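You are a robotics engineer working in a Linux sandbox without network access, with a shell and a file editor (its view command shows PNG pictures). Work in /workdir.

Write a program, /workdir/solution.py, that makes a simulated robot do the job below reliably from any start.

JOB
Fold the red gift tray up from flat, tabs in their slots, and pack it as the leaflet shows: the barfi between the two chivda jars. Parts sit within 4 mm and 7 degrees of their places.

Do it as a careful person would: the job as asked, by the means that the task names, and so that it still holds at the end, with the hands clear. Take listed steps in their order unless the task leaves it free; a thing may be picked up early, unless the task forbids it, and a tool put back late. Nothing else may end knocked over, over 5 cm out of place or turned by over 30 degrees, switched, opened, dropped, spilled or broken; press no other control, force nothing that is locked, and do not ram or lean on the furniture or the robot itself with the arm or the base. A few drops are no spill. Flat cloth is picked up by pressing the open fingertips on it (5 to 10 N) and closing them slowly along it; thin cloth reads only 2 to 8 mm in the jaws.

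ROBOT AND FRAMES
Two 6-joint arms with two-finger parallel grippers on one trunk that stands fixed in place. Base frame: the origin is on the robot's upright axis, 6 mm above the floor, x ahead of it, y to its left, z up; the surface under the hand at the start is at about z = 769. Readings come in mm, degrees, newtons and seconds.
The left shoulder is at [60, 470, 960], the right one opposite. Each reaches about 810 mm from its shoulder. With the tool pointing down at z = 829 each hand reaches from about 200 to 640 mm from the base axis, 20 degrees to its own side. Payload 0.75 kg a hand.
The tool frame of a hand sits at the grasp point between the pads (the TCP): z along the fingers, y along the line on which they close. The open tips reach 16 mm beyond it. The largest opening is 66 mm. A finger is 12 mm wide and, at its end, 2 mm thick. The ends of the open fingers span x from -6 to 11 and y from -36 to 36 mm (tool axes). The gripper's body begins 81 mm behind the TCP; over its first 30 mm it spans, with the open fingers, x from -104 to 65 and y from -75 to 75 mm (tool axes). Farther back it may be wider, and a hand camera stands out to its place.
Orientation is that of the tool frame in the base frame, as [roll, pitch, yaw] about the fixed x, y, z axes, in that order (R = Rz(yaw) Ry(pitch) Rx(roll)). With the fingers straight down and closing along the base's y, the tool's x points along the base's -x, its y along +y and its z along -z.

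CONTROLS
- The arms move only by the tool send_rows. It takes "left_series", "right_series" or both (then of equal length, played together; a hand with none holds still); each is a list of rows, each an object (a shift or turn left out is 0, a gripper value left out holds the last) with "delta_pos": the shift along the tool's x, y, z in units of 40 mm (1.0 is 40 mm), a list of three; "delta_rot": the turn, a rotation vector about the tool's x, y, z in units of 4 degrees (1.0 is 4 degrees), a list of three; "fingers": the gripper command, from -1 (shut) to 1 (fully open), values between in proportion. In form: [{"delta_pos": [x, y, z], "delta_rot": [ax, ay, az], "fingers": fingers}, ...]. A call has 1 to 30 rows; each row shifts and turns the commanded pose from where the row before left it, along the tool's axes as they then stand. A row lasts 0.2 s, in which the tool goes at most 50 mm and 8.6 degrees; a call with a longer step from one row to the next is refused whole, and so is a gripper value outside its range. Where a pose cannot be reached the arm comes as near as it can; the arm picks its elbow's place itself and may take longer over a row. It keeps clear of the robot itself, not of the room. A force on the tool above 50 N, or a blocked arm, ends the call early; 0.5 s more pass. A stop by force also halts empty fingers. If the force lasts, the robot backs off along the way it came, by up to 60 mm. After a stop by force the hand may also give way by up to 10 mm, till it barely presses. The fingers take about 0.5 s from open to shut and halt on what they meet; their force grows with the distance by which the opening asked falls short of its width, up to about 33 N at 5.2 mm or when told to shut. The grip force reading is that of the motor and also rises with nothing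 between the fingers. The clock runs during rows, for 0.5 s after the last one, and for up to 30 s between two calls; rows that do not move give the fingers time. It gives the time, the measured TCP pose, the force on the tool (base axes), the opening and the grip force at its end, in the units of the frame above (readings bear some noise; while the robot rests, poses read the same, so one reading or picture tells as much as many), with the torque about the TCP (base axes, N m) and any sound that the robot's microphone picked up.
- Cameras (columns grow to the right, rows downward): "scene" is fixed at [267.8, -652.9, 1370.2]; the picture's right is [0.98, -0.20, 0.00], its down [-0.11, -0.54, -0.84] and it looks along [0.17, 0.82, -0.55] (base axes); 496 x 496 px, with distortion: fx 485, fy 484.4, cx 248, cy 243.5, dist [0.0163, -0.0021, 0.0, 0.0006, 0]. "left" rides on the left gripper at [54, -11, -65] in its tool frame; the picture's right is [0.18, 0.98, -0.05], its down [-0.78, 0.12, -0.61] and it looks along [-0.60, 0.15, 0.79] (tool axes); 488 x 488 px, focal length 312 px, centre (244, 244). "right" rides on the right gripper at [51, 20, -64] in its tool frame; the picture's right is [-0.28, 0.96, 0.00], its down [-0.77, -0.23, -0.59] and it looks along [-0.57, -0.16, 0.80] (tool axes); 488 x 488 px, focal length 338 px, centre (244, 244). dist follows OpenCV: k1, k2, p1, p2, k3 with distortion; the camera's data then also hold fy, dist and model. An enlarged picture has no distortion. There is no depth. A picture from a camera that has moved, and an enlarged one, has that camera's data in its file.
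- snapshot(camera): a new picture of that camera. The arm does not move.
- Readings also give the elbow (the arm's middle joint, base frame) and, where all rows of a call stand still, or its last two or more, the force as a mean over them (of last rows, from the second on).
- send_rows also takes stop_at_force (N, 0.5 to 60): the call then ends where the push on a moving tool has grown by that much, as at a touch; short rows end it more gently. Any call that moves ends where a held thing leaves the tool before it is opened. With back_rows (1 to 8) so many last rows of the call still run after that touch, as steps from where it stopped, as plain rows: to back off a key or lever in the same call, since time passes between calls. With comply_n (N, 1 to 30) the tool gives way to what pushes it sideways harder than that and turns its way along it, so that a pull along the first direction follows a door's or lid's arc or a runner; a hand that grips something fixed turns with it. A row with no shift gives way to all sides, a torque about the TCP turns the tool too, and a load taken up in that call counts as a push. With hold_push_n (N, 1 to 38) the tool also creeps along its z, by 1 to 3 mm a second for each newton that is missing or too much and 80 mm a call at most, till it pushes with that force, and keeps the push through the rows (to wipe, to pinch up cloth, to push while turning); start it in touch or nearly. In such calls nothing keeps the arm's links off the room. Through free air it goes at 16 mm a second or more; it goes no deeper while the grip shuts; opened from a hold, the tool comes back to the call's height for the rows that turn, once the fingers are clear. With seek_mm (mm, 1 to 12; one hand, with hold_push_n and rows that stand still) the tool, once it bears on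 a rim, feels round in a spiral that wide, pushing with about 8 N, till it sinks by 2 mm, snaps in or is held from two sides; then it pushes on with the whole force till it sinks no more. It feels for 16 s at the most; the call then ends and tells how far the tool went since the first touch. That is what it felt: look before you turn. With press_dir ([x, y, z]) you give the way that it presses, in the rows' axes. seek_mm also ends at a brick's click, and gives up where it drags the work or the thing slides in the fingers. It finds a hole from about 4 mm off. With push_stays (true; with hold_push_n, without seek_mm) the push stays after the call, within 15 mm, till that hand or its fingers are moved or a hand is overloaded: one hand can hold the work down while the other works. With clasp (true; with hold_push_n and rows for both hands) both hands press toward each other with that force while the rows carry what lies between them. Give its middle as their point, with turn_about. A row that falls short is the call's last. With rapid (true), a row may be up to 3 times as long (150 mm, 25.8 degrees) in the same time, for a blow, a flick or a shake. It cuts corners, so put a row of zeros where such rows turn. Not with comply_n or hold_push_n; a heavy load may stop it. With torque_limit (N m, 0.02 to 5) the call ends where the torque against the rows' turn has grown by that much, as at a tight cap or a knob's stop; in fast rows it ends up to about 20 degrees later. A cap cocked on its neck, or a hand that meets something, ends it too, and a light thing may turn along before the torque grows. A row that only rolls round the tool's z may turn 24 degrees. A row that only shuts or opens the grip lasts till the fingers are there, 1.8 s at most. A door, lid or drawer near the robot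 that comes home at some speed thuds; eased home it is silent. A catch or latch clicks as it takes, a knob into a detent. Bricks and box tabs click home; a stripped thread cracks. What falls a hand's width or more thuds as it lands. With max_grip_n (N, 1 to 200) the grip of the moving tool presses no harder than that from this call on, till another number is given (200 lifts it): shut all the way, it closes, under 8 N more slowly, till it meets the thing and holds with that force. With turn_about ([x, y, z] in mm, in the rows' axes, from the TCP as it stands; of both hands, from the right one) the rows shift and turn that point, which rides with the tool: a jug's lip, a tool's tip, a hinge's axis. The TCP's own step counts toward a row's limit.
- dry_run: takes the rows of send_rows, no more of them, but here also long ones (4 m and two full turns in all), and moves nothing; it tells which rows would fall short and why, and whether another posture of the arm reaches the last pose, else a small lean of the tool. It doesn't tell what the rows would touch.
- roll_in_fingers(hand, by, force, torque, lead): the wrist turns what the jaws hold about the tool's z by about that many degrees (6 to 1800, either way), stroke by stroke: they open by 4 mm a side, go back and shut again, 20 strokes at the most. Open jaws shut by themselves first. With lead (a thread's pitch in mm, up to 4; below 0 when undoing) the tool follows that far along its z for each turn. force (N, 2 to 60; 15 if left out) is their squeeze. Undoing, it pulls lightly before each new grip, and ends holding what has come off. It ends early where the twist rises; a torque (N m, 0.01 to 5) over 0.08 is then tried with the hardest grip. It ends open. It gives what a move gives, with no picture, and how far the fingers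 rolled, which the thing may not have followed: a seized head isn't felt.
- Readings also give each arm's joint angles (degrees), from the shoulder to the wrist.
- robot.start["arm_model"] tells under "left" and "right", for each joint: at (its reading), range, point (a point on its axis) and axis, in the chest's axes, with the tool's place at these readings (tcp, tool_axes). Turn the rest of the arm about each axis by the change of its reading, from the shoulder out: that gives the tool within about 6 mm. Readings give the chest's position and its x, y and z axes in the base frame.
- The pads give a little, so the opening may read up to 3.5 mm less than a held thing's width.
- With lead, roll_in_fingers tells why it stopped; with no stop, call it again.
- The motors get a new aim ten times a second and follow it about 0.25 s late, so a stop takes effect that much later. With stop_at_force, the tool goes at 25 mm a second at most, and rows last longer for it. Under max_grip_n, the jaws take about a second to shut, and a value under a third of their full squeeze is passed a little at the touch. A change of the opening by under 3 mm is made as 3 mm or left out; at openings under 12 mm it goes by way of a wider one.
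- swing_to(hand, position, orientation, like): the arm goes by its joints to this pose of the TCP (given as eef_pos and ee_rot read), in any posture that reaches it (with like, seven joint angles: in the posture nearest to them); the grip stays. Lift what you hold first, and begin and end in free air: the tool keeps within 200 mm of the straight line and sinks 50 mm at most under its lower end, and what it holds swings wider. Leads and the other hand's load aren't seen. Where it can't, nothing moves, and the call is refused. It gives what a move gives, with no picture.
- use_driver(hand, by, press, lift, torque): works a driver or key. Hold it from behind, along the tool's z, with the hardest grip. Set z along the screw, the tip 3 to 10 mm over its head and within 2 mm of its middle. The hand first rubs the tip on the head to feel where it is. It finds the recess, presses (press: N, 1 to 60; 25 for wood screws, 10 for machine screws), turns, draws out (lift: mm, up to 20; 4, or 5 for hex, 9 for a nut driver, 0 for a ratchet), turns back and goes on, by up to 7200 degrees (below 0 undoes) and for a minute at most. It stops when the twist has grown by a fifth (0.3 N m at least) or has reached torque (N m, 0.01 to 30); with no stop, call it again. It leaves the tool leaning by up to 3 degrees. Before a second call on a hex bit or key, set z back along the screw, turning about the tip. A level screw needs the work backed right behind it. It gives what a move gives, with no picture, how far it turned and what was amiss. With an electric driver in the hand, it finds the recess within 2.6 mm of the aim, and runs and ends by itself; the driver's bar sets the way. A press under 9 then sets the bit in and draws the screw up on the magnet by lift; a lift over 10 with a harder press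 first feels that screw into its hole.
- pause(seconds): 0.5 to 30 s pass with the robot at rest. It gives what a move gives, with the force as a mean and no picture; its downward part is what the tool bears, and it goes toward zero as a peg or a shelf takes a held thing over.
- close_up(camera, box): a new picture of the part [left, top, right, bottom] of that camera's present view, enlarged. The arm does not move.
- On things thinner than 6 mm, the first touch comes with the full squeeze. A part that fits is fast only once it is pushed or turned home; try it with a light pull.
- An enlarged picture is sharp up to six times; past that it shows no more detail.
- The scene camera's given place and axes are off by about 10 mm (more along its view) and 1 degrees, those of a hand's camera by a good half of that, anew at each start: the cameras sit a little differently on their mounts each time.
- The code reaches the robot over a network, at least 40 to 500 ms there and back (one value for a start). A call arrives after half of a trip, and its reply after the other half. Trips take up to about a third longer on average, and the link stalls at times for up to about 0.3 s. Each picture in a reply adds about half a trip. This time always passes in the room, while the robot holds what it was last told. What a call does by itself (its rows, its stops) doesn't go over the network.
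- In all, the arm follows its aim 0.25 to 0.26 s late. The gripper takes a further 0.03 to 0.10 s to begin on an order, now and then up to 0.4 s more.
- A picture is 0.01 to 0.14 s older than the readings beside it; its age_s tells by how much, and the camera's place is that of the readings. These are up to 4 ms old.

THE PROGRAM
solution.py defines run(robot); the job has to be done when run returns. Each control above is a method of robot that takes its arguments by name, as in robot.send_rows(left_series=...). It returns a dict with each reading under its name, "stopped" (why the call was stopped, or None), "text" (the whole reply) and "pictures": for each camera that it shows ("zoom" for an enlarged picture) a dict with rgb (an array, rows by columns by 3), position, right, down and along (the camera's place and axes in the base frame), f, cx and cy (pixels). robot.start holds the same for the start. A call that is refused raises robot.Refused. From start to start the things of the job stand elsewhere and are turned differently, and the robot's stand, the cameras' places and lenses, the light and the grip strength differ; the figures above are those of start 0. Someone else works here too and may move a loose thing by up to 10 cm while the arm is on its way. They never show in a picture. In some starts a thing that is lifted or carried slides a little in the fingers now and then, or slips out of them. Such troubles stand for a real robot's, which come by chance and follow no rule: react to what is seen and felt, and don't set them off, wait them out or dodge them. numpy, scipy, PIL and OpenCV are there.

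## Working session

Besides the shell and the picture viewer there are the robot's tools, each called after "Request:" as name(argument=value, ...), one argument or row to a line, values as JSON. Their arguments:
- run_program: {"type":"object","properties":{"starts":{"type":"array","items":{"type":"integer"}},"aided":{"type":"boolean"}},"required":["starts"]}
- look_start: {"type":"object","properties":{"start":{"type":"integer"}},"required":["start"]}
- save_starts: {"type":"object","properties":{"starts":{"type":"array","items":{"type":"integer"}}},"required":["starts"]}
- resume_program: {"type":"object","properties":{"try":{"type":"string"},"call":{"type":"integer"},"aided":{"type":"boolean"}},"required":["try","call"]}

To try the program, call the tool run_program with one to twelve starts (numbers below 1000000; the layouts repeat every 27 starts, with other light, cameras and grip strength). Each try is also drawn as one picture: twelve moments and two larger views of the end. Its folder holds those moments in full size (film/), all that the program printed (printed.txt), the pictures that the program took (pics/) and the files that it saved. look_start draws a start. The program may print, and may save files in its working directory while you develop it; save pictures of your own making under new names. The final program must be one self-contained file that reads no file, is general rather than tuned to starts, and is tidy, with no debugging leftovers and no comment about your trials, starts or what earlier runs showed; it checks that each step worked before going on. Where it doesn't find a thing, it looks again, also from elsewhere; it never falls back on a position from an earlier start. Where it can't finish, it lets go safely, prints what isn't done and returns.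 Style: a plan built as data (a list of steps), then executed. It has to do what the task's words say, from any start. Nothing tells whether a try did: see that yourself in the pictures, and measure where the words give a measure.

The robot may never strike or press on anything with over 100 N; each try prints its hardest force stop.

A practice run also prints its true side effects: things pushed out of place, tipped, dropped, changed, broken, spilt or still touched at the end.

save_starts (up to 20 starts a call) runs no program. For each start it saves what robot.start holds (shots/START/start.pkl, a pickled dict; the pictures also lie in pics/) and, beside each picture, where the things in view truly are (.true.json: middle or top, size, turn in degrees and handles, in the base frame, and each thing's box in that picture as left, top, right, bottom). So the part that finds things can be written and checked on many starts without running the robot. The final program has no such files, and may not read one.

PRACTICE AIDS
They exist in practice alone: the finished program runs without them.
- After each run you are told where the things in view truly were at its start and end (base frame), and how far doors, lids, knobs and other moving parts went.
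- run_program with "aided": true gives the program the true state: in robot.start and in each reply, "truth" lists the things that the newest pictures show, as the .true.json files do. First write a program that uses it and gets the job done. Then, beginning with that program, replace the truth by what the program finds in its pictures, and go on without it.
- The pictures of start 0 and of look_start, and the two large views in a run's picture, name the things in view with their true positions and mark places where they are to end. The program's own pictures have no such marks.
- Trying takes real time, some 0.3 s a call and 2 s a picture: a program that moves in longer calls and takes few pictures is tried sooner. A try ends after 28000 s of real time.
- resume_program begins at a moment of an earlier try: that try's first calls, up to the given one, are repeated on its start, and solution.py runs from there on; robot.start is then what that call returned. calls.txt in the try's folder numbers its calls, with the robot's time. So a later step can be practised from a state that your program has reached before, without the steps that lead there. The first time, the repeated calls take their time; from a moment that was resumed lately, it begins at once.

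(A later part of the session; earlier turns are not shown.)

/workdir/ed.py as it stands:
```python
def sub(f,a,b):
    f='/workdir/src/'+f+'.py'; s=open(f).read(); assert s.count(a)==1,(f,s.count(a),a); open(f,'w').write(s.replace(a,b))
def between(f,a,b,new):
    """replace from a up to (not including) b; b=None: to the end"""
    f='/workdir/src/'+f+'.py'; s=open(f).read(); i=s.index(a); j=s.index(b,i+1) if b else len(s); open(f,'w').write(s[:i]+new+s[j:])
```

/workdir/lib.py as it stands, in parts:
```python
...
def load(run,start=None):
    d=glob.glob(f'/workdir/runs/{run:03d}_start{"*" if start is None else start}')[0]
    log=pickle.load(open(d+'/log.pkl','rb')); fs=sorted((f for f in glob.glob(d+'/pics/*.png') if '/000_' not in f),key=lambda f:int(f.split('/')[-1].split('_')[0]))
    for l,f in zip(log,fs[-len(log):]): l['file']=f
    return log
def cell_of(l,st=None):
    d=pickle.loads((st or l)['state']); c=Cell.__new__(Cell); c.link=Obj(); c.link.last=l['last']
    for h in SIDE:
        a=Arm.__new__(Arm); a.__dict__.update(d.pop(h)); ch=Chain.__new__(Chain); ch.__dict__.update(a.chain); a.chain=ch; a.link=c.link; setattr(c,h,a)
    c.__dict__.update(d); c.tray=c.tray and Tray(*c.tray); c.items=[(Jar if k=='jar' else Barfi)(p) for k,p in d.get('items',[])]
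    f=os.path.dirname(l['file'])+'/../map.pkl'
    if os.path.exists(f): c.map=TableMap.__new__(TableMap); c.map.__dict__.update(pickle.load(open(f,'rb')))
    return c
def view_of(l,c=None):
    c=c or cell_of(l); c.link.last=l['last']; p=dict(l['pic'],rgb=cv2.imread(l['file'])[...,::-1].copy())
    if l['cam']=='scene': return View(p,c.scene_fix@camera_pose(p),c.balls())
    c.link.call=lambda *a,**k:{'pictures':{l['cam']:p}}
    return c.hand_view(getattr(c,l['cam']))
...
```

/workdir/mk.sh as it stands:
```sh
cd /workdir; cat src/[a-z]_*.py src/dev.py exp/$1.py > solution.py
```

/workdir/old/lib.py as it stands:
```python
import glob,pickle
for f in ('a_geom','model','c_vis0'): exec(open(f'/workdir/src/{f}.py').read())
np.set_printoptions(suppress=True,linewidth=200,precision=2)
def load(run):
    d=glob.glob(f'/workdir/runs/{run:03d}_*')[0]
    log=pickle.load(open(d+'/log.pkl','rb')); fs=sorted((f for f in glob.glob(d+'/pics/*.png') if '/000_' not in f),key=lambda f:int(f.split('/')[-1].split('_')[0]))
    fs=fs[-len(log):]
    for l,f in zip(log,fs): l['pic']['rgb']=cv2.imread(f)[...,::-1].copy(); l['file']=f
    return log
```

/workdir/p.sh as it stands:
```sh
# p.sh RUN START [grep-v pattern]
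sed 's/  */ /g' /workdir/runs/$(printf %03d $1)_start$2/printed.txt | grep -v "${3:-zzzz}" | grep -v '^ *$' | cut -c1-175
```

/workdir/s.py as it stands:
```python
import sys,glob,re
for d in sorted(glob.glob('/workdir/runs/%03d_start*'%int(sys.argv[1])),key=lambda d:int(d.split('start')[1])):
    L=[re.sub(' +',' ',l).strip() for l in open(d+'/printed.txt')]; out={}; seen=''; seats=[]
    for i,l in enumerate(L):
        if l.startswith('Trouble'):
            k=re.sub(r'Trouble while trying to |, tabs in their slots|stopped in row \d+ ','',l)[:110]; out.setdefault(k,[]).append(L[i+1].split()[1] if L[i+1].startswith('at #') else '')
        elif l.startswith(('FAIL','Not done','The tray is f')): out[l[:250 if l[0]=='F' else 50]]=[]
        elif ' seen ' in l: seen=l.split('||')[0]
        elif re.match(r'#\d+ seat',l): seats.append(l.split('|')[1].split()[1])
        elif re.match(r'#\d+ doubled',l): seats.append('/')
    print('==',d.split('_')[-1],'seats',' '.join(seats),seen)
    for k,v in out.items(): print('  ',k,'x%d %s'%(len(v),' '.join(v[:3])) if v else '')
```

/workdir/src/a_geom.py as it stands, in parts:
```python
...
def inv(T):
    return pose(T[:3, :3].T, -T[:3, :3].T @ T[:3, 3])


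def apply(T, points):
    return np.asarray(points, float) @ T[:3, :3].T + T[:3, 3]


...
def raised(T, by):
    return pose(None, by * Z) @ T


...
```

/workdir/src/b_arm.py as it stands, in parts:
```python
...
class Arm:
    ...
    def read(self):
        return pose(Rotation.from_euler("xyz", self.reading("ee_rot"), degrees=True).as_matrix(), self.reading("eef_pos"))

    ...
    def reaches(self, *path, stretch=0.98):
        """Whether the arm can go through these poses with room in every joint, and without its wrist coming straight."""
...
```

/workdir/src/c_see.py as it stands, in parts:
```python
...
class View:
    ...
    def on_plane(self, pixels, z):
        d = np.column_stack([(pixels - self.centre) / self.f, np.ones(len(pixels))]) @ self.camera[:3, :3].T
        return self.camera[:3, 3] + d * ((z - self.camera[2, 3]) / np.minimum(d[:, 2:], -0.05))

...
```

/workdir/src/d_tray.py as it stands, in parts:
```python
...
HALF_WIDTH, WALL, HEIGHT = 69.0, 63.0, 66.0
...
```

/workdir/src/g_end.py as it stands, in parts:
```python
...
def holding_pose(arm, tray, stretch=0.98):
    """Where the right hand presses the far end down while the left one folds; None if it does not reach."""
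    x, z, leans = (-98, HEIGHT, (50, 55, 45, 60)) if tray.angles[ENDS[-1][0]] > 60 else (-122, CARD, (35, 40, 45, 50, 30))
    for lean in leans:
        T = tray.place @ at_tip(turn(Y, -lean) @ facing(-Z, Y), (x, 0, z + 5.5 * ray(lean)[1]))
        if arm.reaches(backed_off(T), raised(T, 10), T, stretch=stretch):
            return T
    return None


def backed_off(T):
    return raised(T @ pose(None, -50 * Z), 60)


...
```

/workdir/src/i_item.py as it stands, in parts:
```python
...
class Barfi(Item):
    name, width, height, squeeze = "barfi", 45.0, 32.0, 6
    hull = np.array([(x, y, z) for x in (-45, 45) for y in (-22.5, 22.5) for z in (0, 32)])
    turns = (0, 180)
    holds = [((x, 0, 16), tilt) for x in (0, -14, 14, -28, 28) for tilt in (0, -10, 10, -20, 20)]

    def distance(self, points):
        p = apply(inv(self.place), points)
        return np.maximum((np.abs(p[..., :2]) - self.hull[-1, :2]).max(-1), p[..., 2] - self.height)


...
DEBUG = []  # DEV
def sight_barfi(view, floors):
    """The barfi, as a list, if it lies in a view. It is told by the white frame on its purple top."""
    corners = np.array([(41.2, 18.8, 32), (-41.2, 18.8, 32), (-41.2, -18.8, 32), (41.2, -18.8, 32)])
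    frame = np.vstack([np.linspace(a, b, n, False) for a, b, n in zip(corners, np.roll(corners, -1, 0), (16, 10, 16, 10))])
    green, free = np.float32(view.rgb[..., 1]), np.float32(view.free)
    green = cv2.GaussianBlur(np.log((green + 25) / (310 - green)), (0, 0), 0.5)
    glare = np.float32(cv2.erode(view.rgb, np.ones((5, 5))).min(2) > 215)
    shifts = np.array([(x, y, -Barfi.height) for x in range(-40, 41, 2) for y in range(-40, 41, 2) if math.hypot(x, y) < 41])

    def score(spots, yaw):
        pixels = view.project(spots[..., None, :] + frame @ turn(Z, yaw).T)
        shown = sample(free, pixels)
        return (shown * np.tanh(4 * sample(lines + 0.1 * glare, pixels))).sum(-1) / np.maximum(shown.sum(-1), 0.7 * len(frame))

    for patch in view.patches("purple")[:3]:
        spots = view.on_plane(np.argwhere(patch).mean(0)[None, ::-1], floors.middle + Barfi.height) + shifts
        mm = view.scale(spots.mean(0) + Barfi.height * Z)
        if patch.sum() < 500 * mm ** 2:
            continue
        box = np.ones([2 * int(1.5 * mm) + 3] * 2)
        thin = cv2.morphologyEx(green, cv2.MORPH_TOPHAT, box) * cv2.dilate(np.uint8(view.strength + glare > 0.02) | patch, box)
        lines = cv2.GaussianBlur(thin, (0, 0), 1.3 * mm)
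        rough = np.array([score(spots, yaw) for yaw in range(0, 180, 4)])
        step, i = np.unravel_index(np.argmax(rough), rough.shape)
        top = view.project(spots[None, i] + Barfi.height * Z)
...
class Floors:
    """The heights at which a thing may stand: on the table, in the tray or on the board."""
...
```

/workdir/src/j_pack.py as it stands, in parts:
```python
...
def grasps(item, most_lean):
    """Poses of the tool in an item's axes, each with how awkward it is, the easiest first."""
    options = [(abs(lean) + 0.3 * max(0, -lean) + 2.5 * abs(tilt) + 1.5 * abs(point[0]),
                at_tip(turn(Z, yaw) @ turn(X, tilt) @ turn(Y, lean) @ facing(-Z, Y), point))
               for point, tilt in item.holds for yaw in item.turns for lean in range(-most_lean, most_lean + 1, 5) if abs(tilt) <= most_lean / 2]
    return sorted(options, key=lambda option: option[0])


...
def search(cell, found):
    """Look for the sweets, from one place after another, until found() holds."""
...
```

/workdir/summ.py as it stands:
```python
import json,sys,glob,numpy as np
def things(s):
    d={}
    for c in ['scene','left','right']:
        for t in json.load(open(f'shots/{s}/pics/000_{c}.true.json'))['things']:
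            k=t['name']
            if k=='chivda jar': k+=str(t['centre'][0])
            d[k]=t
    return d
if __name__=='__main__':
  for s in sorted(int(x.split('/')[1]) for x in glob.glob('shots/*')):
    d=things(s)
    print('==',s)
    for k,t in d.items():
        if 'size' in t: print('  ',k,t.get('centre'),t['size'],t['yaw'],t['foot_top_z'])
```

Request:
resume_program(
  try="092_start36",
  call=437,
  aided=true,
)

```text
start 36: the program ran to its end; ended at 773 s after 17 calls; force stops 0; side effects: gift barfi is still touched; picture: runs/095_start36/film.png
truly, at the start (base frame, mm): gift tray middle [536.0, 257.0, 791.0], turned -90.0 degrees; barfi pack middle [571.0, -112.0, 816.0], turned 95.0 degrees; chivda jar middle [398.0, -152.0, 826.0], turned 54.0 degrees; chivda jar middle [492.0, -140.0, 826.0], turned -45.0 degrees; snack board middle [476.0, -141.0, 795.0], turned -74.0 degrees; gift tray right front ear middle [436.0, 122.0, 791.0], turned to 0.0 degrees (shut 90.0, open 0.0); gift tray front wall middle [435.0, 258.0, 791.0], turned to 0.0 degrees (shut 90.0, open 0.0); gift tray right outer wall middle [535.0, 117.0, 791.0], turned to 0.0 degrees (shut 90.0, open 0.0); gift tray right wall top middle [535.0, 83.0, 791.0], turned to 0.0 degrees (shut 90.0, open 0.0); gift tray right inner wall middle [535.0, 48.0, 791.0], turned to 0.0 degrees (shut 90.0, open 0.0); gift tray left front ear middle [437.0, 394.0, 791.0], turned to 0.0 degrees (shut 90.0, open 0.0); gift tray right back ear middle [635.0, 121.0, 791.0], turned to 0.0 degrees (shut 90.0, open 0.0); gift tray back wall middle [636.0, 257.0, 791.0], turned to 0.0 degrees (shut 90.0, open 0.0); gift tray left outer wall middle [536.0, 397.0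, 791.0], turned to 0.0 degrees (shut 90.0, open 0.0); kitchen roll middle [710.0, -314.0, 905.0], turned -81.0 degrees; gift tray left wall top middle [536.0, 432.0, 791.0], turned to 0.0 degrees (shut 90.0, open 0.0)
truly, at the end (base frame, mm): gift tray middle [427.0, 347.0, 791.0], turned 85.0 degrees; barfi pack middle [569.0, -133.0, 850.0], turned 145.0 degrees; chivda jar middle [398.0, -152.0, 826.0], turned 54.0 degrees; chivda jar middle [486.0, -140.0, 826.0], turned -36.0 degrees; snack board middle [476.0, -141.0, 795.0], turned -74.0 degrees; kitchen roll middle [710.0, -314.0, 905.0], turned -81.0 degrees; gift tray back wall middle [357.0, 353.0, 823.0], turned to 87.7 degrees (shut 90.0, open 0.0); gift tray left back ear middle [379.0, 246.0, 823.0], turned to 89.6 degrees (shut 90.0, open 0.0); gift tray left wall top middle [418.0, 242.0, 854.0], turned to 93.3 degrees (shut 90.0, open 0.0); gift tray left inner wall middle [419.0, 246.0, 823.0], turned to 86.0 degrees (shut 90.0, open 0.0); gift tray left outer wall middle [418.0, 239.0, 823.0], turned to 89.6 degrees (shut 90.0, open 0.0); gift tray leaflet middle [820.0, 76.0, 932.0], turned -113.0 degrees; gift tray right back ear middle [398.0, 458.0, 823.0], turned to 84.6 degrees (shut 90.0, open 0.0); gift tray left front ear middle [457.0, 239.0, 823.0], turned to 89.6 degrees (shut 90.0, open 0.0); gift tray right inner wall middle [439.0, 475.0, 859.0], turned to 74.6 degrees (shut 90.0, open 0.0); gift tray front wall middle [497.0, 341.0, 823.0], turned to 88.1 degrees (shut 90.0, open 0.0)
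truly, parts that move: gift tray right front ear turns from 90 (shut) to 0 (open) degrees: 0 at the start, -9.8 to 134.5 on the way, 85 at the end; gift tray front wall turns from 90 (shut) to 0 (open) degrees: 0 at the start, 0 to 139.6 on the way, 88.1 at the end; gift tray right outer wall turns from 90 (shut) to 0 (open) degrees: 0 at the start, -0.2 to 90.5 on the way, 45.1 at the end; gift tray right wall top turns from 90 (shut) to 0 (open) degrees: 0 at the start, -0.4 to 59.5 on the way, 26.9 at the end; gift tray right inner wall turns from 90 (shut) to 0 (open) degrees: 0 at the start, -0.1 to 132.7 on the way, 74.6 at the end; gift tray left front ear turns from 90 (shut) to 0 (open) degrees: 0 at the start, -9.8 to 132.2 on the way, 89.6 at the end; gift tray right back ear turns from 90 (shut) to 0 (open) degrees: 0 at the start, -15.7 to 125.3 on the way, 84.6 at the end; gift tray back wall turns from 90 (shut) to 0 (open) degrees: 0 at the start, 0 to 142.7 on the way, 87.7 at the end
```

```bash
cd /workdir; sh p.sh 95 36 | sed 's/tips \([-0-9.]* \)\{2\}/z /; s/\/ .* err/err/'
```

```text
#438 t748 seen b 575 -121 10 y94.5 (e 79.5 220.1) | j 402 -160 10 (e 166.3 225.2) | j 496 -150 10 (e 138.5 135.2) || 82b 78j 79j
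[[0.0, 0.05, 0.3, 0.0], [0.15, 0.0, 0.31, 0.06], [0.12, 0.02, 0.59, -0.02], [0.54, -0.16, 0.17, 0.03], [0.47, 0.04, 0.15, 0.26], [6.52, 0.09, 0.39, 0.11]]
#440 t749 seen b 580 -118 10 y94.1 (e 80.3 214.2) | j 497 -145 10 (e 142.8 131.6) || 87b 71j
 #441 r close_in z 77.1 err -1.2 0.4 -1.8 F -1 -3 3 w 66.0 0.0
#442 t751 seen b 580 -118 10 y94.2 (e 80.4 214.2) || 82b
 #443 r pick_up z 50.5 err -0.1 0.2 -4.0 F 0 1 3 w 60.1 0.0
 #444 r lower z 40.1 err -1.0 0.6 -3.1 F 0 6 3 w 60.1 0.1
 #445 r lower z 28.9 err -1.1 1.4 -3.1 F -1 11 3 w 60.1 0.0
 #446 r grip z 26.7 err -0.5 1.2 -4.1 F -1 5 2 w 47.9 5.6
 #447 r set_down z 97.3 err -1.3 1.0 -0.4 F -2 -14 -4 w 44.9 5.1
 #448 r set_down z 94.8 err -0.1 2.9 -3.0 F 4 -10 -6 w 44.9 5.3
 #449 r lower z 82.3 err -0.6 0.9 -1.4 F 0 -2 4 w 44.9 5.6
 #450 r lower z 82.0 err 2.2 -3.2 11.9 F 0 1 10 w 45.2 5.7
 #451 r set_down z 92.4 err -0.2 2.8 -5.2 F -1 0 -8 w 44.9 5.4
 #452 r set_down z 95.3 err -2.3 0.5 -2.6 F 1 20 -1 w 44.9 5.1
 #453 r lower z 89.6 err 1.6 -1.1 6.6 F 0 -11 9 w 44.9 5.4
 #454 r lower z 82.8 err 3.8 -1.4 14.7 F 1 8 13 w 44.9 5.4
FAIL Trouble("something is in the barfi's way") [('trial', 2110), ('pack', 1879), ('<genexpr>', 1879), ('set_aside', 1809), ('carry', 1781)]
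```

```bash
cd /workdir && python3 - <<'E'
from ed import *
sub('g_end','(-98, HEIGHT, (50, 55, 45, 60))','(-98, HEIGHT, (50, 55, 45, 60, 40))')
sub('g_end','''        if arm.reaches(backed_off(T), raised(T, 10), T, stretch=stretch):''','''        if arm.reaches(backed_off(T), raised(T, 10), T, raised(T, -15), stretch=stretch):''')
sub('i_item','''    holds = [((x, 0, 16), tilt) for x in (0, -14, 14, -28, 28) for tilt in (0, -10, 10, -20, 20)]''','''    holds = [((x, 0, 16), tilt) for x in (0, -7, 7) for tilt in (0, -10, 10, -20, 20)]  # held nearer an end, it would swing down''')
sub('i_item','''for x in range(-40, 41, 2) for y in range(-40, 41, 2) if math.hypot(x, y) < 41])''','''for x in range(-48, 49, 2) for y in range(-48, 49, 2) if math.hypot(x, y) < 49])''')
sub('i_item','''        spots = view.on_plane(np.argwhere(patch).mean(0)[None, ::-1], floors.middle + Barfi.height) + shifts
''','''        flat = view.on_plane(np.argwhere(patch)[:, ::-1], floors.middle + Barfi.height)
        spots = np.average(flat, axis=0, weights=apply(inv(view.camera), flat)[:, 2] ** 3) + shifts
''')
sub('j_pack','1.5 * abs(point[0])','2 * abs(point[0])')
E
cat > t27.py <<'E'
from lib import *
import lib
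for run,s in [(92,36),(92,41),(92,38),(92,39),(90,28),(90,35),(90,32)]:
    out=[]; P=open(glob.glob(f'runs/{run:03d}_start{s}')[0]+'/printed.txt').read()
    for l in load(run,s):
        m=re.search(r'#%d t\d+ seen.*\|\| ?(\d+)b'%l['n'],P)
        if not m or (s==36 and l['n']>450): continue
        c=cell_of(l); c.map.HALF=np.array([680.,440.]); DEBUG.clear(); b=sight_barfi(view_of(l,c),Floors(c)); out.append('%s>%d'%(m[1],100*max([d[0] for d in DEBUG],default=0)))
    print(s,*out)
E
python3 t27.py; cat t20.py | head -30
```

```text
36 83>83 86>86 41>74 83>83 87>88 41>65 83>83 87>88 43>75 83>83 88>88 85>85
41 93>93 94>95 91>93 80>81 88>86 81>81 26>26 19>20 73>73 78>78
38 90>90 97>97 90>90 91>92 93>94 74>74 68>67 73>73 70>70 70>70
39 83>83 87>87 91>91 87>88 93>92 62>62 69>69 64>64
28 83>83 96>97 97>97 24>25 85>85 55>74 78>78 99>99 99>99 99>99 98>98 91>91 97>98 98>98 92>92 90>90 92>92
35 67>67 85>85 94>94 98>98 97>97 91>91 9>23 10>24 91>91 78>78
32 63>63 99>99 99>99 87>90 90>90 71>71 98>98 97>97 72>72 71>71 73>73
from lib import *
for s,n in ((28,241),(29,318),(30,280),(31,253)):
    l=min(load(82,s),key=lambda l:abs(l['n']-n)); c=cell_of(l); b=c.tray; t0=time.time()
    middle = apply(inv(b.place), b.corners())[:, 0].mean()
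    side = min(WALLS, key=lambda side: np.linalg.norm(b.at(middle, side * HALF_WIDTH) - c.left.chain.shoulder))
    try: P=route(c,(middle, side * HALF_WIDTH, 55),suits_end,np.arange(-240, 241, 10)); print(s,len(P),I(P[-1][:2,3]),I([heading(P[-1][:3,0])]),'%.1fs'%(time.time()-t0))
    except Trouble as e: print(s,e,time.time()-t0)
```

```bash
cd /workdir && sed -i 's/    if os.path.exists(f): c.map=TableMap.__new__(TableMap); c.map.__dict__.update(pickle.load(open(f,.rb.)))/&; c.map.HALF=np.array(c.map.looks.shape[::-1],float)/' lib.py && python3 t20.py && sh mk.sh e8 && python3 -c "import solution"
```

```text
28 17 373 295 63 0.9s
29 18 431 138 108 0.8s
30 61 355 278 75 1.1s
31 18 451 135 105 0.9s
```

Request:
run_program(
  starts=[41,42,43,44,45,46],
  aided=true,
)

```text
start 41: the program ran to its end; ended at 970 s after 535 calls; force stops 0; side effects: none; picture: runs/096_start41/film.png
truly, at the start (base frame, mm): gift tray middle [508.0, 221.0, 774.0], turned -77.0 degrees; barfi pack middle [641.0, -188.0, 799.0], turned 82.0 degrees; chivda jar middle [456.0, -132.0, 809.0], turned 121.0 degrees; chivda jar middle [553.0, -167.0, 809.0], turned -53.0 degrees; gift tray front wall middle [410.0, 198.0, 774.0], turned to 0.0 degrees (shut 90.0, open 0.0); gift tray right front ear middle [442.0, 65.0, 774.0], turned to 0.0 degrees (shut 90.0, open 0.0); gift tray left front ear middle [380.0, 330.0, 774.0], turned to 0.0 degrees (shut 90.0, open 0.0); gift tray right outer wall middle [540.0, 84.0, 774.0], turned to 0.0 degrees (shut 90.0, open 0.0); gift tray left outer wall middle [475.0, 357.0, 774.0], turned to 0.0 degrees (shut 90.0, open 0.0); gift tray right wall top middle [548.0, 50.0, 774.0], turned to 0.0 degrees (shut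 90.0, open 0.0); gift tray left wall top middle [467.0, 391.0, 774.0], turned to 0.0 degrees (shut 90.0, open 0.0); gift tray right inner wall middle [556.0, 17.0, 774.0], turned to 0.0 degrees (shut 90.0, open 0.0); gift tray back wall middle [606.0, 244.0, 774.0], turned to 0.0 degrees (shut 90.0, open 0.0); snack board middle [547.0, -138.0, 778.0], turned -109.0 degrees; gift tray left inner wall middle [460.0, 424.0, 774.0], turned to 0.0 degrees (shut 90.0, open 0.0); gift tray right back ear middle [635.0, 111.0, 774.0], turned to 0.0 degrees (shut 90.0, open 0.0)
truly, at the end (base frame, mm): gift tray middle [440.0, 212.0, 774.0], turned 123.0 degrees; barfi pack middle [614.0, -158.0, 799.0], turned 82.0 degrees; chivda jar middle [456.0, -132.0, 809.0], turned 121.0 degrees; chivda jar middle [370.0, 20.0, 798.0], turned -56.0 degrees; gift tray back wall middle [382.0, 174.0, 806.0], turned to 89.4 degrees (shut 90.0, open 0.0); kitchen roll middle [593.0, -403.0, 888.0], turned 167.0 degrees; gift tray right wall top middle [382.0, 300.0, 837.0], turned to 93.5 degrees (shut 90.0, open 0.0); gift tray right outer wall middle [380.0, 303.0, 806.0], turned to 89.6 degrees (shut 90.0, open 0.0); gift tray right inner wall middle [384.0, 297.0, 806.0], turned to 85.8 degrees (shut 90.0, open 0.0); gift tray left back ear middle [466.0, 103.0, 805.0], turned to 89.6 degrees (shut 90.0, open 0.0); gift tray left wall top middle [498.0, 124.0, 837.0], turned to 94.8 degrees (shut 90.0, open 0.0); gift tray left inner wall middle [496.0, 127.0, 806.0], turned to 85.0 degrees (shut 90.0, open 0.0); gift tray left outer wall middle [499.0, 122.0, 806.0], turned to 89.6 degrees (shut 90.0, open 0.0); gift tray front wall middle [498.0, 250.0, 806.0], turned to 89.7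 degrees (shut 90.0, open 0.0); snack board middle [547.0, -138.0, 778.0], turned -109.0 degrees
truly, parts that move: gift tray front wall turns from 90 (shut) to 0 (open) degrees: 0 at the start, 0 to 144.3 on the way, 89.7 at the end; gift tray right front ear turns from 90 (shut) to 0 (open) degrees: 0 at the start, -20.8 to 166.2 on the way, 89.6 at the end; gift tray left front ear turns from 90 (shut) to 0 (open) degrees: 0 at the start, -20.8 to 133.4 on the way, 89.6 at the end; gift tray right outer wall turns from 90 (shut) to 0 (open) degrees: 0 at the start, -0.1 to 90.5 on the way, 89.6 at the end; gift tray left outer wall turns from 90 (shut) to 0 (open) degrees: 0 at the start, -0.1 to 95.4 on the way, 89.6 at the end; gift tray right wall top turns from 90 (shut) to 0 (open) degrees: 0 at the start, -0.3 to 95.1 on the way, 93.5 at the end; gift tray left wall top turns from 90 (shut) to 0 (open) degrees: 0 at the start, -0.3 to 95.2 on the way, 94.8 at the end; gift tray right inner wall turns from 90 (shut) to 0 (open) degrees: 0 at the start, 0 to 138.3 on the way, 85.8 at the end

start 42: the program ran to its end; ended at 1145 s after 653 calls; force stops 0; side effects: none; picture: runs/096_start42/film.png
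truly, at the start (base frame, mm): gift tray middle [485.0, 193.0, 757.0], turned -86.0 degrees; barfi pack middle [569.0, -113.0, 782.0], turned 26.0 degrees; chivda jar middle [393.0, -209.0, 791.0], turned 164.0 degrees; chivda jar middle [465.0, -155.0, 791.0], turned 149.0 degrees; snack board middle [451.0, -160.0, 761.0], turned -76.0 degrees; gift tray right front ear middle [396.0, 50.0, 757.0], turned to 0.0 degrees (shut 90.0, open 0.0); gift tray right inner wall middle [500.0, -16.0, 757.0], turned to 0.0 degrees (shut 90.0, open 0.0); gift tray front wall middle [384.0, 185.0, 757.0], turned to 0.0 degrees (shut 90.0, open 0.0); gift tray right wall top middle [497.0, 18.0, 757.0], turned to 0.0 degrees (shut 90.0, open 0.0); gift tray right outer wall middle [495.0, 53.0, 757.0], turned to 0.0 degrees (shut 90.0, open 0.0); gift tray left front ear middle [376.0, 321.0, 757.0], turned to 0.0 degrees (shut 90.0, open 0.0); kitchen roll middle [649.0, -371.0, 870.0], turned -1.0 degrees; gift tray right back ear middle [594.0, 64.0, 757.0], turned to 0.0 degrees (shut 90.0, open 0.0)
truly, at the end (base frame, mm): gift tray middle [388.0, 207.0, 757.0], turned 69.0 degrees; barfi pack middle [391.0, 207.0, 774.0], turned -21.0 degrees; chivda jar middle [365.0, 149.0, 784.0], turned 120.0 degrees; chivda jar middle [409.0, 263.0, 784.0], turned 127.0 degrees; gift tray back wall middle [323.0, 232.0, 789.0], turned to 89.8 degrees (shut 90.0, open 0.0); gift tray right wall top middle [425.0, 305.0, 820.0], turned to 93.6 degrees (shut 90.0, open 0.0); gift tray left wall top middle [350.0, 109.0, 820.0], turned to 94.3 degrees (shut 90.0, open 0.0); gift tray left back ear middle [315.0, 123.0, 787.0], turned to 89.6 degrees (shut 90.0, open 0.0); gift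 tray right inner wall middle [424.0, 302.0, 789.0], turned to 85.8 degrees (shut 90.0, open 0.0); gift tray right outer wall middle [426.0, 308.0, 789.0], turned to 89.6 degrees (shut 90.0, open 0.0); gift tray left inner wall middle [351.0, 112.0, 788.0], turned to 85.1 degrees (shut 90.0, open 0.0); gift tray left outer wall middle [349.0, 106.0, 789.0], turned to 89.6 degrees (shut 90.0, open 0.0); gift tray left front ear middle [386.0, 95.0, 788.0], turned to 89.6 degrees (shut 90.0, open 0.0); gift tray front wall middle [452.0, 182.0, 789.0], turned to 89.4 degrees (shut 90.0, open 0.0); snack board middle [451.0, -160.0, 761.0], turned -76.0 degrees; kitchen roll middle [649.0, -371.0, 870.0], turned -1.0 degrees
truly, parts that move: gift tray right front ear turns from 90 (shut) to 0 (open) degrees: 0 at the start, -24.9 to 133.7 on the way, 89.6 at the end; gift tray right inner wall turns from 90 (shut) to 0 (open) degrees: 0 at the start, -0.1 to 141.2 on the way, 85.8 at the end; gift tray front wall turns from 90 (shut) to 0 (open) degrees: 0 at the start, 0 to 145.8 on the way, 89.4 at the end; gift tray right wall top turns from 90 (shut) to 0 (open) degrees: 0 at the start, -0.3 to 95.1 on the way, 93.6 at the end; gift tray right outer wall turns from 90 (shut) to 0 (open) degrees: 0 at the start, -0.1 to 90.5 on the way, 89.6 at the end; gift tray left front ear turns from 90 (shut) to 0 (open) degrees: 0 at the start, -24.9 to 133.3 on the way, 89.6 at the end; gift tray right back ear turns from 90 (shut) to 0 (open) degrees: 0 at the start, -12.4 to 126.2 on the way, 89.6 at the end; gift tray left outer wall turns from 90 (shut) to 0 (open) degrees: 0 at the start, -0.1 to 95.3 on the way, 89.6 at the end

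start 43: the program ran to its end; ended at 1014 s after 498 calls; force stops 0; side effects: none; picture: runs/096_start43/film.png
truly, at the start (base frame, mm): gift tray middle [325.0, 264.0, 731.0], turned -87.0 degrees; barfi pack middle [534.0, -114.0, 755.0], turned -124.0 degrees; chivda jar middle [362.0, -111.0, 765.0], turned 133.0 degrees; chivda jar middle [442.0, -100.0, 765.0], turned 131.0 degrees; snack board middle [443.0, -111.0, 735.0], turned -85.0 degrees; gift tray right inner wall middle [337.0, 55.0, 731.0], turned to 0.0 degrees (shut 90.0, open 0.0); gift tray right wall top middle [335.0, 90.0, 731.0], turned to 0.0 degrees (shut 90.0, open 0.0); gift tray back wall middle [425.0, 270.0, 731.0], turned to 0.0 degrees (shut 90.0, open 0.0); gift tray right outer wall middle [333.0, 125.0, 731.0], turned to 0.0 degrees (shut 90.0, open 0.0); gift tray right back ear middle [432.0, 134.0, 731.0], turned to 0.0 degrees (shut 90.0, open 0.0); gift tray front wall middle [224.0, 258.0, 731.0], turned to 0.0 degrees (shut 90.0, open 0.0); gift tray right front ear middle [234.0, 123.0, 731.0], turned to 0.0 degrees (shut 90.0, open 0.0); gift tray left outer wall middle [317.0, 404.0, 731.0], turned to 0.0 degrees (shut 90.0, open 0.0); gift tray left back ear middle [416.0, 406.0, 731.0], turned to 0.0 degrees (shut 90.0, open 0.0); gift tray left front ear middle [218.0, 394.0, 731.0], turned to 0.0 degrees (shut 90.0, open 0.0); gift tray left wall top middle [315.0, 439.0, 731.0], turned to 0.0 degrees (shut 90.0, open 0.0)
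truly, at the end (base frame, mm): gift tray middle [332.0, 247.0, 731.0], turned 77.0 degrees; barfi pack middle [265.0, 20.0, 746.0], turned -67.0 degrees; chivda jar middle [362.0, -111.0, 765.0], turned 133.0 degrees; chivda jar middle [466.0, -107.0, 765.0], turned 132.0 degrees; gift tray left wall top middle [309.0, 144.0, 794.0], turned to 95.0 degrees (shut 90.0, open 0.0); gift tray back wall middle [265.0, 262.0, 763.0], turned to 89.2 degrees (shut 90.0, open 0.0); gift tray left outer wall middle [308.0, 141.0, 763.0], turned to 89.6 degrees (shut 90.0, open 0.0); gift tray left inner wall middle [310.0, 148.0, 763.0], turned to 85.0 degrees (shut 90.0, open 0.0); gift tray left front ear middle [347.0, 136.0, 762.0], turned to 89.6 degrees (shut 90.0, open 0.0); gift tray right wall top middle [356.0, 350.0, 794.0], turned to 93.6 degrees (shut 90.0, open 0.0); gift tray front wall middle [400.0, 232.0, 763.0], turned to 89.1 degrees (shut 90.0, open 0.0); gift tray right inner wall middle [355.0, 346.0, 763.0], turned to 85.8 degrees (shut 90.0, open 0.0); gift tray right outer wall middle [356.0, 353.0, 763.0], turned to 89.6 degrees (shut 90.0, open 0.0); gift tray right front ear middle [393.0, 341.0, 762.0], turned to 89.6 degrees (shut 90.0, open 0.0); snack board middle [443.0, -111.0, 735.0], turned -85.0 degrees
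truly, parts that move: gift tray right inner wall turns from 90 (shut) to 0 (open) degrees: 0 at the start, 0 to 139.5 on the way, 85.8 at the end; gift tray right wall top turns from 90 (shut) to 0 (open) degrees: 0 at the start, -0.3 to 95.1 on the way, 93.6 at the end; gift tray back wall turns from 90 (shut) to 0 (open) degrees: 0 at the start, 0 to 141 on the way, 89.2 at the end; gift tray right outer wall turns from 90 (shut) to 0 (open) degrees: 0 at the start, -0.1 to 90.5 on the way, 89.6 at the end; gift tray right back ear turns from 90 (shut) to 0 (open) degrees: 0 at the start, -16.2 to 144.4 on the way, 89.6 at the end; gift tray front wall turns from 90 (shut) to 0 (open) degrees: 0 at the start, 0 to 143.6 on the way, 89.1 at the end; gift tray right front ear turns from 90 (shut) to 0 (open) degrees: 0 at the start, -18.9 to 133.7 on the way, 89.6 at the end; gift tray left outer wall turns from 90 (shut) to 0 (open) degrees: 0 at the start, -0.6 to 93.9 on the way, 89.6 at the end

start 44: the program ran to its end; ended at 1106 s after 643 calls; force stops 1, the hardest at 50 N; side effects: none; picture: runs/096_start44/film.png
truly, at the start (base frame, mm): gift tray middle [482.0, 194.0, 753.0], turned -91.0 degrees; barfi pack middle [560.0, -170.0, 778.0], turned 130.0 degrees; chivda jar middle [363.0, -205.0, 788.0], turned -173.0 degrees; chivda jar middle [454.0, -179.0, 788.0], turned 179.0 degrees; gift tray right front ear middle [381.0, 60.0, 753.0], turned to 0.0 degrees (shut 90.0, open 0.0); gift tray front wall middle [382.0, 196.0, 753.0], turned to 0.0 degrees (shut 90.0, open 0.0); gift tray right outer wall middle [480.0, 54.0, 753.0], turned to 0.0 degrees (shut 90.0, open 0.0); gift tray right wall top middle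 [480.0, 19.0, 753.0], turned to 0.0 degrees (shut 90.0, open 0.0); gift tray right inner wall middle [480.0, -15.0, 753.0], turned to 0.0 degrees (shut 90.0, open 0.0); snack board middle [470.0, -195.0, 757.0], turned -80.0 degrees; gift tray left front ear middle [385.0, 332.0, 753.0], turned to 0.0 degrees (shut 90.0, open 0.0); gift tray right back ear middle [580.0, 57.0, 753.0], turned to 0.0 degrees (shut 90.0, open 0.0); gift tray back wall middle [583.0, 193.0, 753.0], turned to 0.0 degrees (shut 90.0, open 0.0); gift tray left outer wall middle [484.0, 334.0, 753.0], turned to 0.0 degrees (shut 90.0, open 0.0); gift tray left wall top middle [485.0, 369.0, 753.0], turned to 0.0 degrees (shut 90.0, open 0.0); gift tray left inner wall middle [485.0, 404.0, 753.0], turned to 0.0 degrees (shut 90.0, open 0.0)
truly, at the end (base frame, mm): gift tray middle [425.0, 155.0, 753.0], turned 117.0 degrees; barfi pack middle [425.0, 155.0, 771.0], turned 27.0 degrees; chivda jar middle [396.0, 210.0, 780.0], turned -176.0 degrees; chivda jar middle [454.0, 101.0, 780.0], turned 175.0 degrees; gift tray right wall top middle [377.0, 249.0, 816.0], turned to 93.6 degrees (shut 90.0, open 0.0); gift tray right outer wall middle [375.0, 252.0, 785.0], turned to 89.6 degrees (shut 90.0, open 0.0); gift tray right inner wall middle [379.0, 245.0, 785.0], turned to 85.7 degrees (shut 90.0, open 0.0); gift tray back wall middle [363.0, 123.0, 785.0], turned to 89.3 degrees (shut 90.0, open 0.0); gift tray front wall middle [486.0, 187.0, 785.0], turned to 89.3 degrees (shut 90.0, open 0.0); snack board middle [470.0, -195.0, 757.0], turned -80.0 degrees; gift tray left wall top middle [473.0, 61.0, 816.0], turned to 94.3 degrees (shut 90.0, open 0.0)
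truly, parts that move: gift tray right front ear turns from 90 (shut) to 0 (open) degrees: 0 at the start, -28.6 to 140.6 on the way, 89.6 at the end; gift tray front wall turns from 90 (shut) to 0 (open) degrees: 0 at the start, 0 to 147.7 on the way, 89.3 at the end; gift tray right outer wall turns from 90 (shut) to 0 (open) degrees: 0 at the start, -0.2 to 90.6 on the way, 89.6 at the end; gift tray right wall top turns from 90 (shut) to 0 (open) degrees: 0 at the start, -0.6 to 95.1 on the way, 93.6 at the end; gift tray right inner wall turns from 90 (shut) to 0 (open) degrees: 0 at the start, -0.1 to 135.1 on the way, 85.7 at the end; gift tray left front ear turns from 90 (shut) to 0 (open) degrees: 0 at the start, -28.6 to 139.4 on the way, 89.6 at the end; gift tray right back ear turns from 90 (shut) to 0 (open) degrees: 0 at the start, -15.6 to 126.6 on the way, 89.6 at the end; gift tray back wall turns from 90 (shut) to 0 (open) degrees: 0 at the start, 0 to 143.8 on the way, 89.3 at the end

start 45: the program ran to its end; ended at 7 s after 11 calls; force stops 0; side effects: none; picture: runs/096_start45/film.png
truly, at the start (base frame, mm): gift tray middle [434.0, 182.0, 745.0], turned -93.0 degrees; barfi pack middle [447.0, -146.0, 770.0], turned -76.0 degrees; chivda jar middle [258.0, -175.0, 779.0], turned -47.0 degrees; chivda jar middle [378.0, -151.0, 779.0], turned -28.0 degrees; gift tray front wall middle [333.0, 187.0, 745.0], turned to 0.0 degrees (shut 90.0, open 0.0); snack board middle [365.0, -170.0, 748.0], turned -76.0 degrees; gift tray right front ear middle [328.0, 51.0, 745.0], turned to 0.0 degrees (shut 90.0, open 0.0); gift tray right outer wall middle [427.0, 42.0, 745.0], turned to 0.0 degrees (shut 90.0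, open 0.0); gift tray left front ear middle [342.0, 323.0, 745.0], turned to 0.0 degrees (shut 90.0, open 0.0); gift tray back wall middle [534.0, 177.0, 745.0], turned to 0.0 degrees (shut 90.0, open 0.0); gift tray left outer wall middle [441.0, 322.0, 745.0], turned to 0.0 degrees (shut 90.0, open 0.0); gift tray right wall top middle [425.0, 7.0, 745.0], turned to 0.0 degrees (shut 90.0, open 0.0); gift tray left wall top middle [443.0, 357.0, 745.0], turned to 0.0 degrees (shut 90.0, open 0.0); gift tray right back ear middle [526.0, 41.0, 745.0], turned to 0.0 degrees (shut 90.0, open 0.0); gift tray right inner wall middle [423.0, -27.0, 745.0], turned to 0.0 degrees (shut 90.0, open 0.0); gift tray left back ear middle [540.0, 313.0, 745.0], turned to 0.0 degrees (shut 90.0, open 0.0)
truly, at the end (base frame, mm): gift tray middle [434.0, 182.0, 745.0], turned -93.0 degrees; barfi pack middle [447.0, -146.0, 770.0], turned -76.0 degrees; chivda jar middle [258.0, -175.0, 779.0], turned -47.0 degrees; chivda jar middle [378.0, -151.0, 779.0], turned -28.0 degrees; gift tray left front ear middle [342.0, 323.0, 745.0], turned to 0.0 degrees (shut 90.0, open 0.0); gift tray front wall middle [333.0, 187.0, 745.0], turned to 0.0 degrees (shut 90.0, open 0.0); gift tray left outer wall middle [441.0, 322.0, 745.0], turned to 0.0 degrees (shut 90.0, open 0.0); gift tray left wall top middle [443.0, 357.0, 745.0], turned to 0.0 degrees (shut 90.0, open 0.0); gift tray left inner wall middle [445.0, 391.0, 745.0], turned to 0.0 degrees (shut 90.0, open 0.0); gift tray right front ear middle [328.0, 51.0, 745.0], turned to 0.0 degrees (shut 90.0, open 0.0); snack board middle [365.0, -170.0, 748.0], turned -76.0 degrees; gift tray left back ear middle [540.0, 313.0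, 745.0], turned to 0.0 degrees (shut 90.0, open 0.0); gift tray back wall middle [534.0, 177.0, 745.0], turned to 0.0 degrees (shut 90.0, open 0.0); gift tray right outer wall middle [427.0, 42.0, 745.0], turned to 0.0 degrees (shut 90.0, open 0.0); press plunger middle [598.0, -332.0, 837.0], turned -136.0 degrees; gift tray right wall top middle [425.0, 7.0, 745.0], turned to 0.0 degrees (shut 90.0, open 0.0)
truly, parts that move: gift tray front wall turns from 90 (shut) to 0 (open) degrees: 0 at the start, 0 to 0 on the way, 0 at the end; gift tray right front ear turns from 90 (shut) to 0 (open) degrees: 0 at the start, 0 to 0 on the way, 0 at the end; gift tray right outer wall turns from 90 (shut) to 0 (open) degrees: 0 at the start, 0 to 0 on the way, 0 at the end; gift tray left front ear turns from 90 (shut) to 0 (open) degrees: 0 at the start, 0 to 0 on the way, 0 at the end; gift tray back wall turns from 90 (shut) to 0 (open) degrees: 0 at the start, 0 to 0 on the way, 0 at the end; gift tray left outer wall turns from 90 (shut) to 0 (open) degrees: 0 at the start, 0 to 0 on the way, 0 at the end; gift tray right wall top turns from 90 (shut) to 0 (open) degrees: 0 at the start, 0 to 0 on the way, 0 at the end; gift tray left wall top turns from 90 (shut) to 0 (open) degrees: 0 at the start, 0 to 0 on the way, 0 at the end

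start 46: the program ran to its end; ended at 1064 s after 559 calls; force stops 0; side effects: none; picture: runs/096_start46/film.png
truly, at the start (base frame, mm): gift tray middle [464.0, 315.0, 800.0], turned -53.0 degrees; barfi pack middle [576.0, -92.0, 825.0], turned 11.0 degrees; chivda jar middle [353.0, -160.0, 834.0], turned 167.0 degrees; chivda jar middle [492.0, -119.0, 834.0], turned 1.0 degrees; gift tray front wall middle [384.0, 254.0, 800.0], turned to 0.0 degrees (shut 90.0, open 0.0); gift tray left front ear middle [303.0, 363.0, 800.0], turned to 0.0 degrees (shut 90.0, open 0.0); gift tray right front ear middle [468.0, 147.0, 800.0], turned to 0.0 degrees (shut 90.0, open 0.0); gift tray left outer wall middle [379.0, 427.0, 800.0], turned to 0.0 degrees (shut 90.0, open 0.0); gift tray right outer wall middle [549.0, 204.0, 800.0], turned to 0.0 degrees (shut 90.0, open 0.0); gift tray left wall top middle [358.0, 454.0, 800.0], turned to 0.0 degrees (shut 90.0, open 0.0); gift tray right wall top middle [570.0, 177.0, 800.0], turned to 0.0 degrees (shut 90.0, open 0.0); gift tray left inner wall middle [337.0, 482.0, 800.0], turned to 0.0 degrees (shut 90.0, open 0.0); gift tray right inner wall middle [591.0, 149.0, 800.0], turned to 0.0 degrees (shut 90.0, open 0.0); gift tray back wall middle [544.0, 377.0, 800.0], turned to 0.0 degrees (shut 90.0, open 0.0)
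truly, at the end (base frame, mm): gift tray middle [390.0, 211.0, 800.0], turned 63.0 degrees; barfi pack middle [390.0, 210.0, 818.0], turned -27.0 degrees; chivda jar middle [417.0, 266.0, 827.0], turned 154.0 degrees; chivda jar middle [362.0, 158.0, 827.0], turned 34.0 degrees; gift tray back wall middle [329.0, 243.0, 832.0], turned to 89.7 degrees (shut 90.0, open 0.0); gift tray left wall top middle [342.0, 118.0, 863.0], turned to 94.8 degrees (shut 90.0, open 0.0); gift tray left inner wall middle [344.0, 121.0, 832.0], turned to 84.6 degrees (shut 90.0, open 0.0); gift tray left outer wall middle [340.0, 115.0, 832.0], turned to 89.6 degrees (shut 90.0, open 0.0); gift tray right wall top middle [439.0, 304.0, 863.0], turned to 93.7 degrees (shut 90.0, open 0.0); gift tray right inner wall middle [437.0, 301.0, 832.0], turned to 85.7 degrees (shut 90.0, open 0.0); gift tray right outer wall middle [440.0, 307.0, 832.0], turned to 89.6 degrees (shut 90.0, open 0.0); gift tray front wall middle [452.0, 179.0, 832.0], turned to 90.1 degrees (shut 90.0, open 0.0); snack board middle [472.0, -130.0, 804.0], turned -85.0 degrees; kitchen roll middle [663.0, -330.0, 914.0], turned 55.0 degrees
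truly, parts that move: gift tray front wall turns from 90 (shut) to 0 (open) degrees: 0 at the start, 0 to 142.4 on the way, 90.1 at the end; gift tray left front ear turns from 90 (shut) to 0 (open) degrees: 0 at the start, -16.2 to 126 on the way, 89.6 at the end; gift tray right front ear turns from 90 (shut) to 0 (open) degrees: 0 at the start, -16.2 to 136.5 on the way, 89.6 at the end; gift tray left outer wall turns from 90 (shut) to 0 (open) degrees: 0 at the start, -0.1 to 94.1 on the way, 89.6 at the end; gift tray right outer wall turns from 90 (shut) to 0 (open) degrees: 0 at the start, -0.2 to 90.5 on the way, 89.6 at the end; gift tray left wall top turns from 90 (shut) to 0 (open) degrees: 0 at the start, -0.1 to 95.2 on the way, 94.8 at the end; gift tray right wall top turns from 90 (shut) to 0 (open) degrees: 0 at the start, -0.4 to 95.1 on the way, 93.7 at the end; gift tray left inner wall turns from 90 (shut) to 0 (open) degrees: 0 at the start, 0 to 124.3 on the way, 84.6 at the end
```

```bash
cd /workdir; python3 s.py 96; grep -c ' lost ' runs/096*/printed.txt
```

```text
== start41 seats / 70 87 95 / 95 95 #533 t964 seen j 371 15 0 (e -0.1 0.4) 
   put the barfi in the middle: the barfi is out of reach. x13 #449 #456 #463
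   Not done: put the barfi in the middle; put a jar o 
== start42 seats / 92 95 / 95 95 #652 t1142 seen b in 0.9 -2.0 y90.2 (e -0.2 0.8) | j in 59.2 0.7 (e -0.6 0.2) | j in -63.6 1.4 (e -1.2 0.7) 
   The tray is folded and packed. 
== start43 seats / 95 95 / 95 95 #476 t978 seen b 533 -121 10 y55.2 (e -3.8 2.2) 
   put the barfi in the middle: the fingers did not get round the barfi. x1 #416
   Not done: put the barfi in the middle; put a jar o 
== start44 seats / 91 95 / 95 95 #642 t1103 seen b in -0.0 0.1 y90.6 (e -0.0 0.1) | j in -60.8 -0.9 (e 0.5 0.5) | j in 62.5 0.9 (e 0.3 0.0) 
   The tray is folded and packed. 
== start45 seats  
   find the flat tray and calibrate on it: the flat tray was not made out. x4 #5 #7 #9
   Not done: find the flat tray and calibrate on it;  
== start46 seats / 95 95 / 95 95 #557 t1059 seen b in -1.5 -1.5 y90.9 (e -0.6 -1.0) | j in -59.4 0.3 (e 0.6 -0.6) | j in 61.3 1.5 (e -0.0 0.6) 
   The tray is folded and packed. 
runs/096_start41/printed.txt:1
runs/096_start42/printed.txt:1
runs/096_start43/printed.txt:12
runs/096_start44/printed.txt:1
runs/096_start45/printed.txt:0
runs/096_start46/printed.txt:0
```

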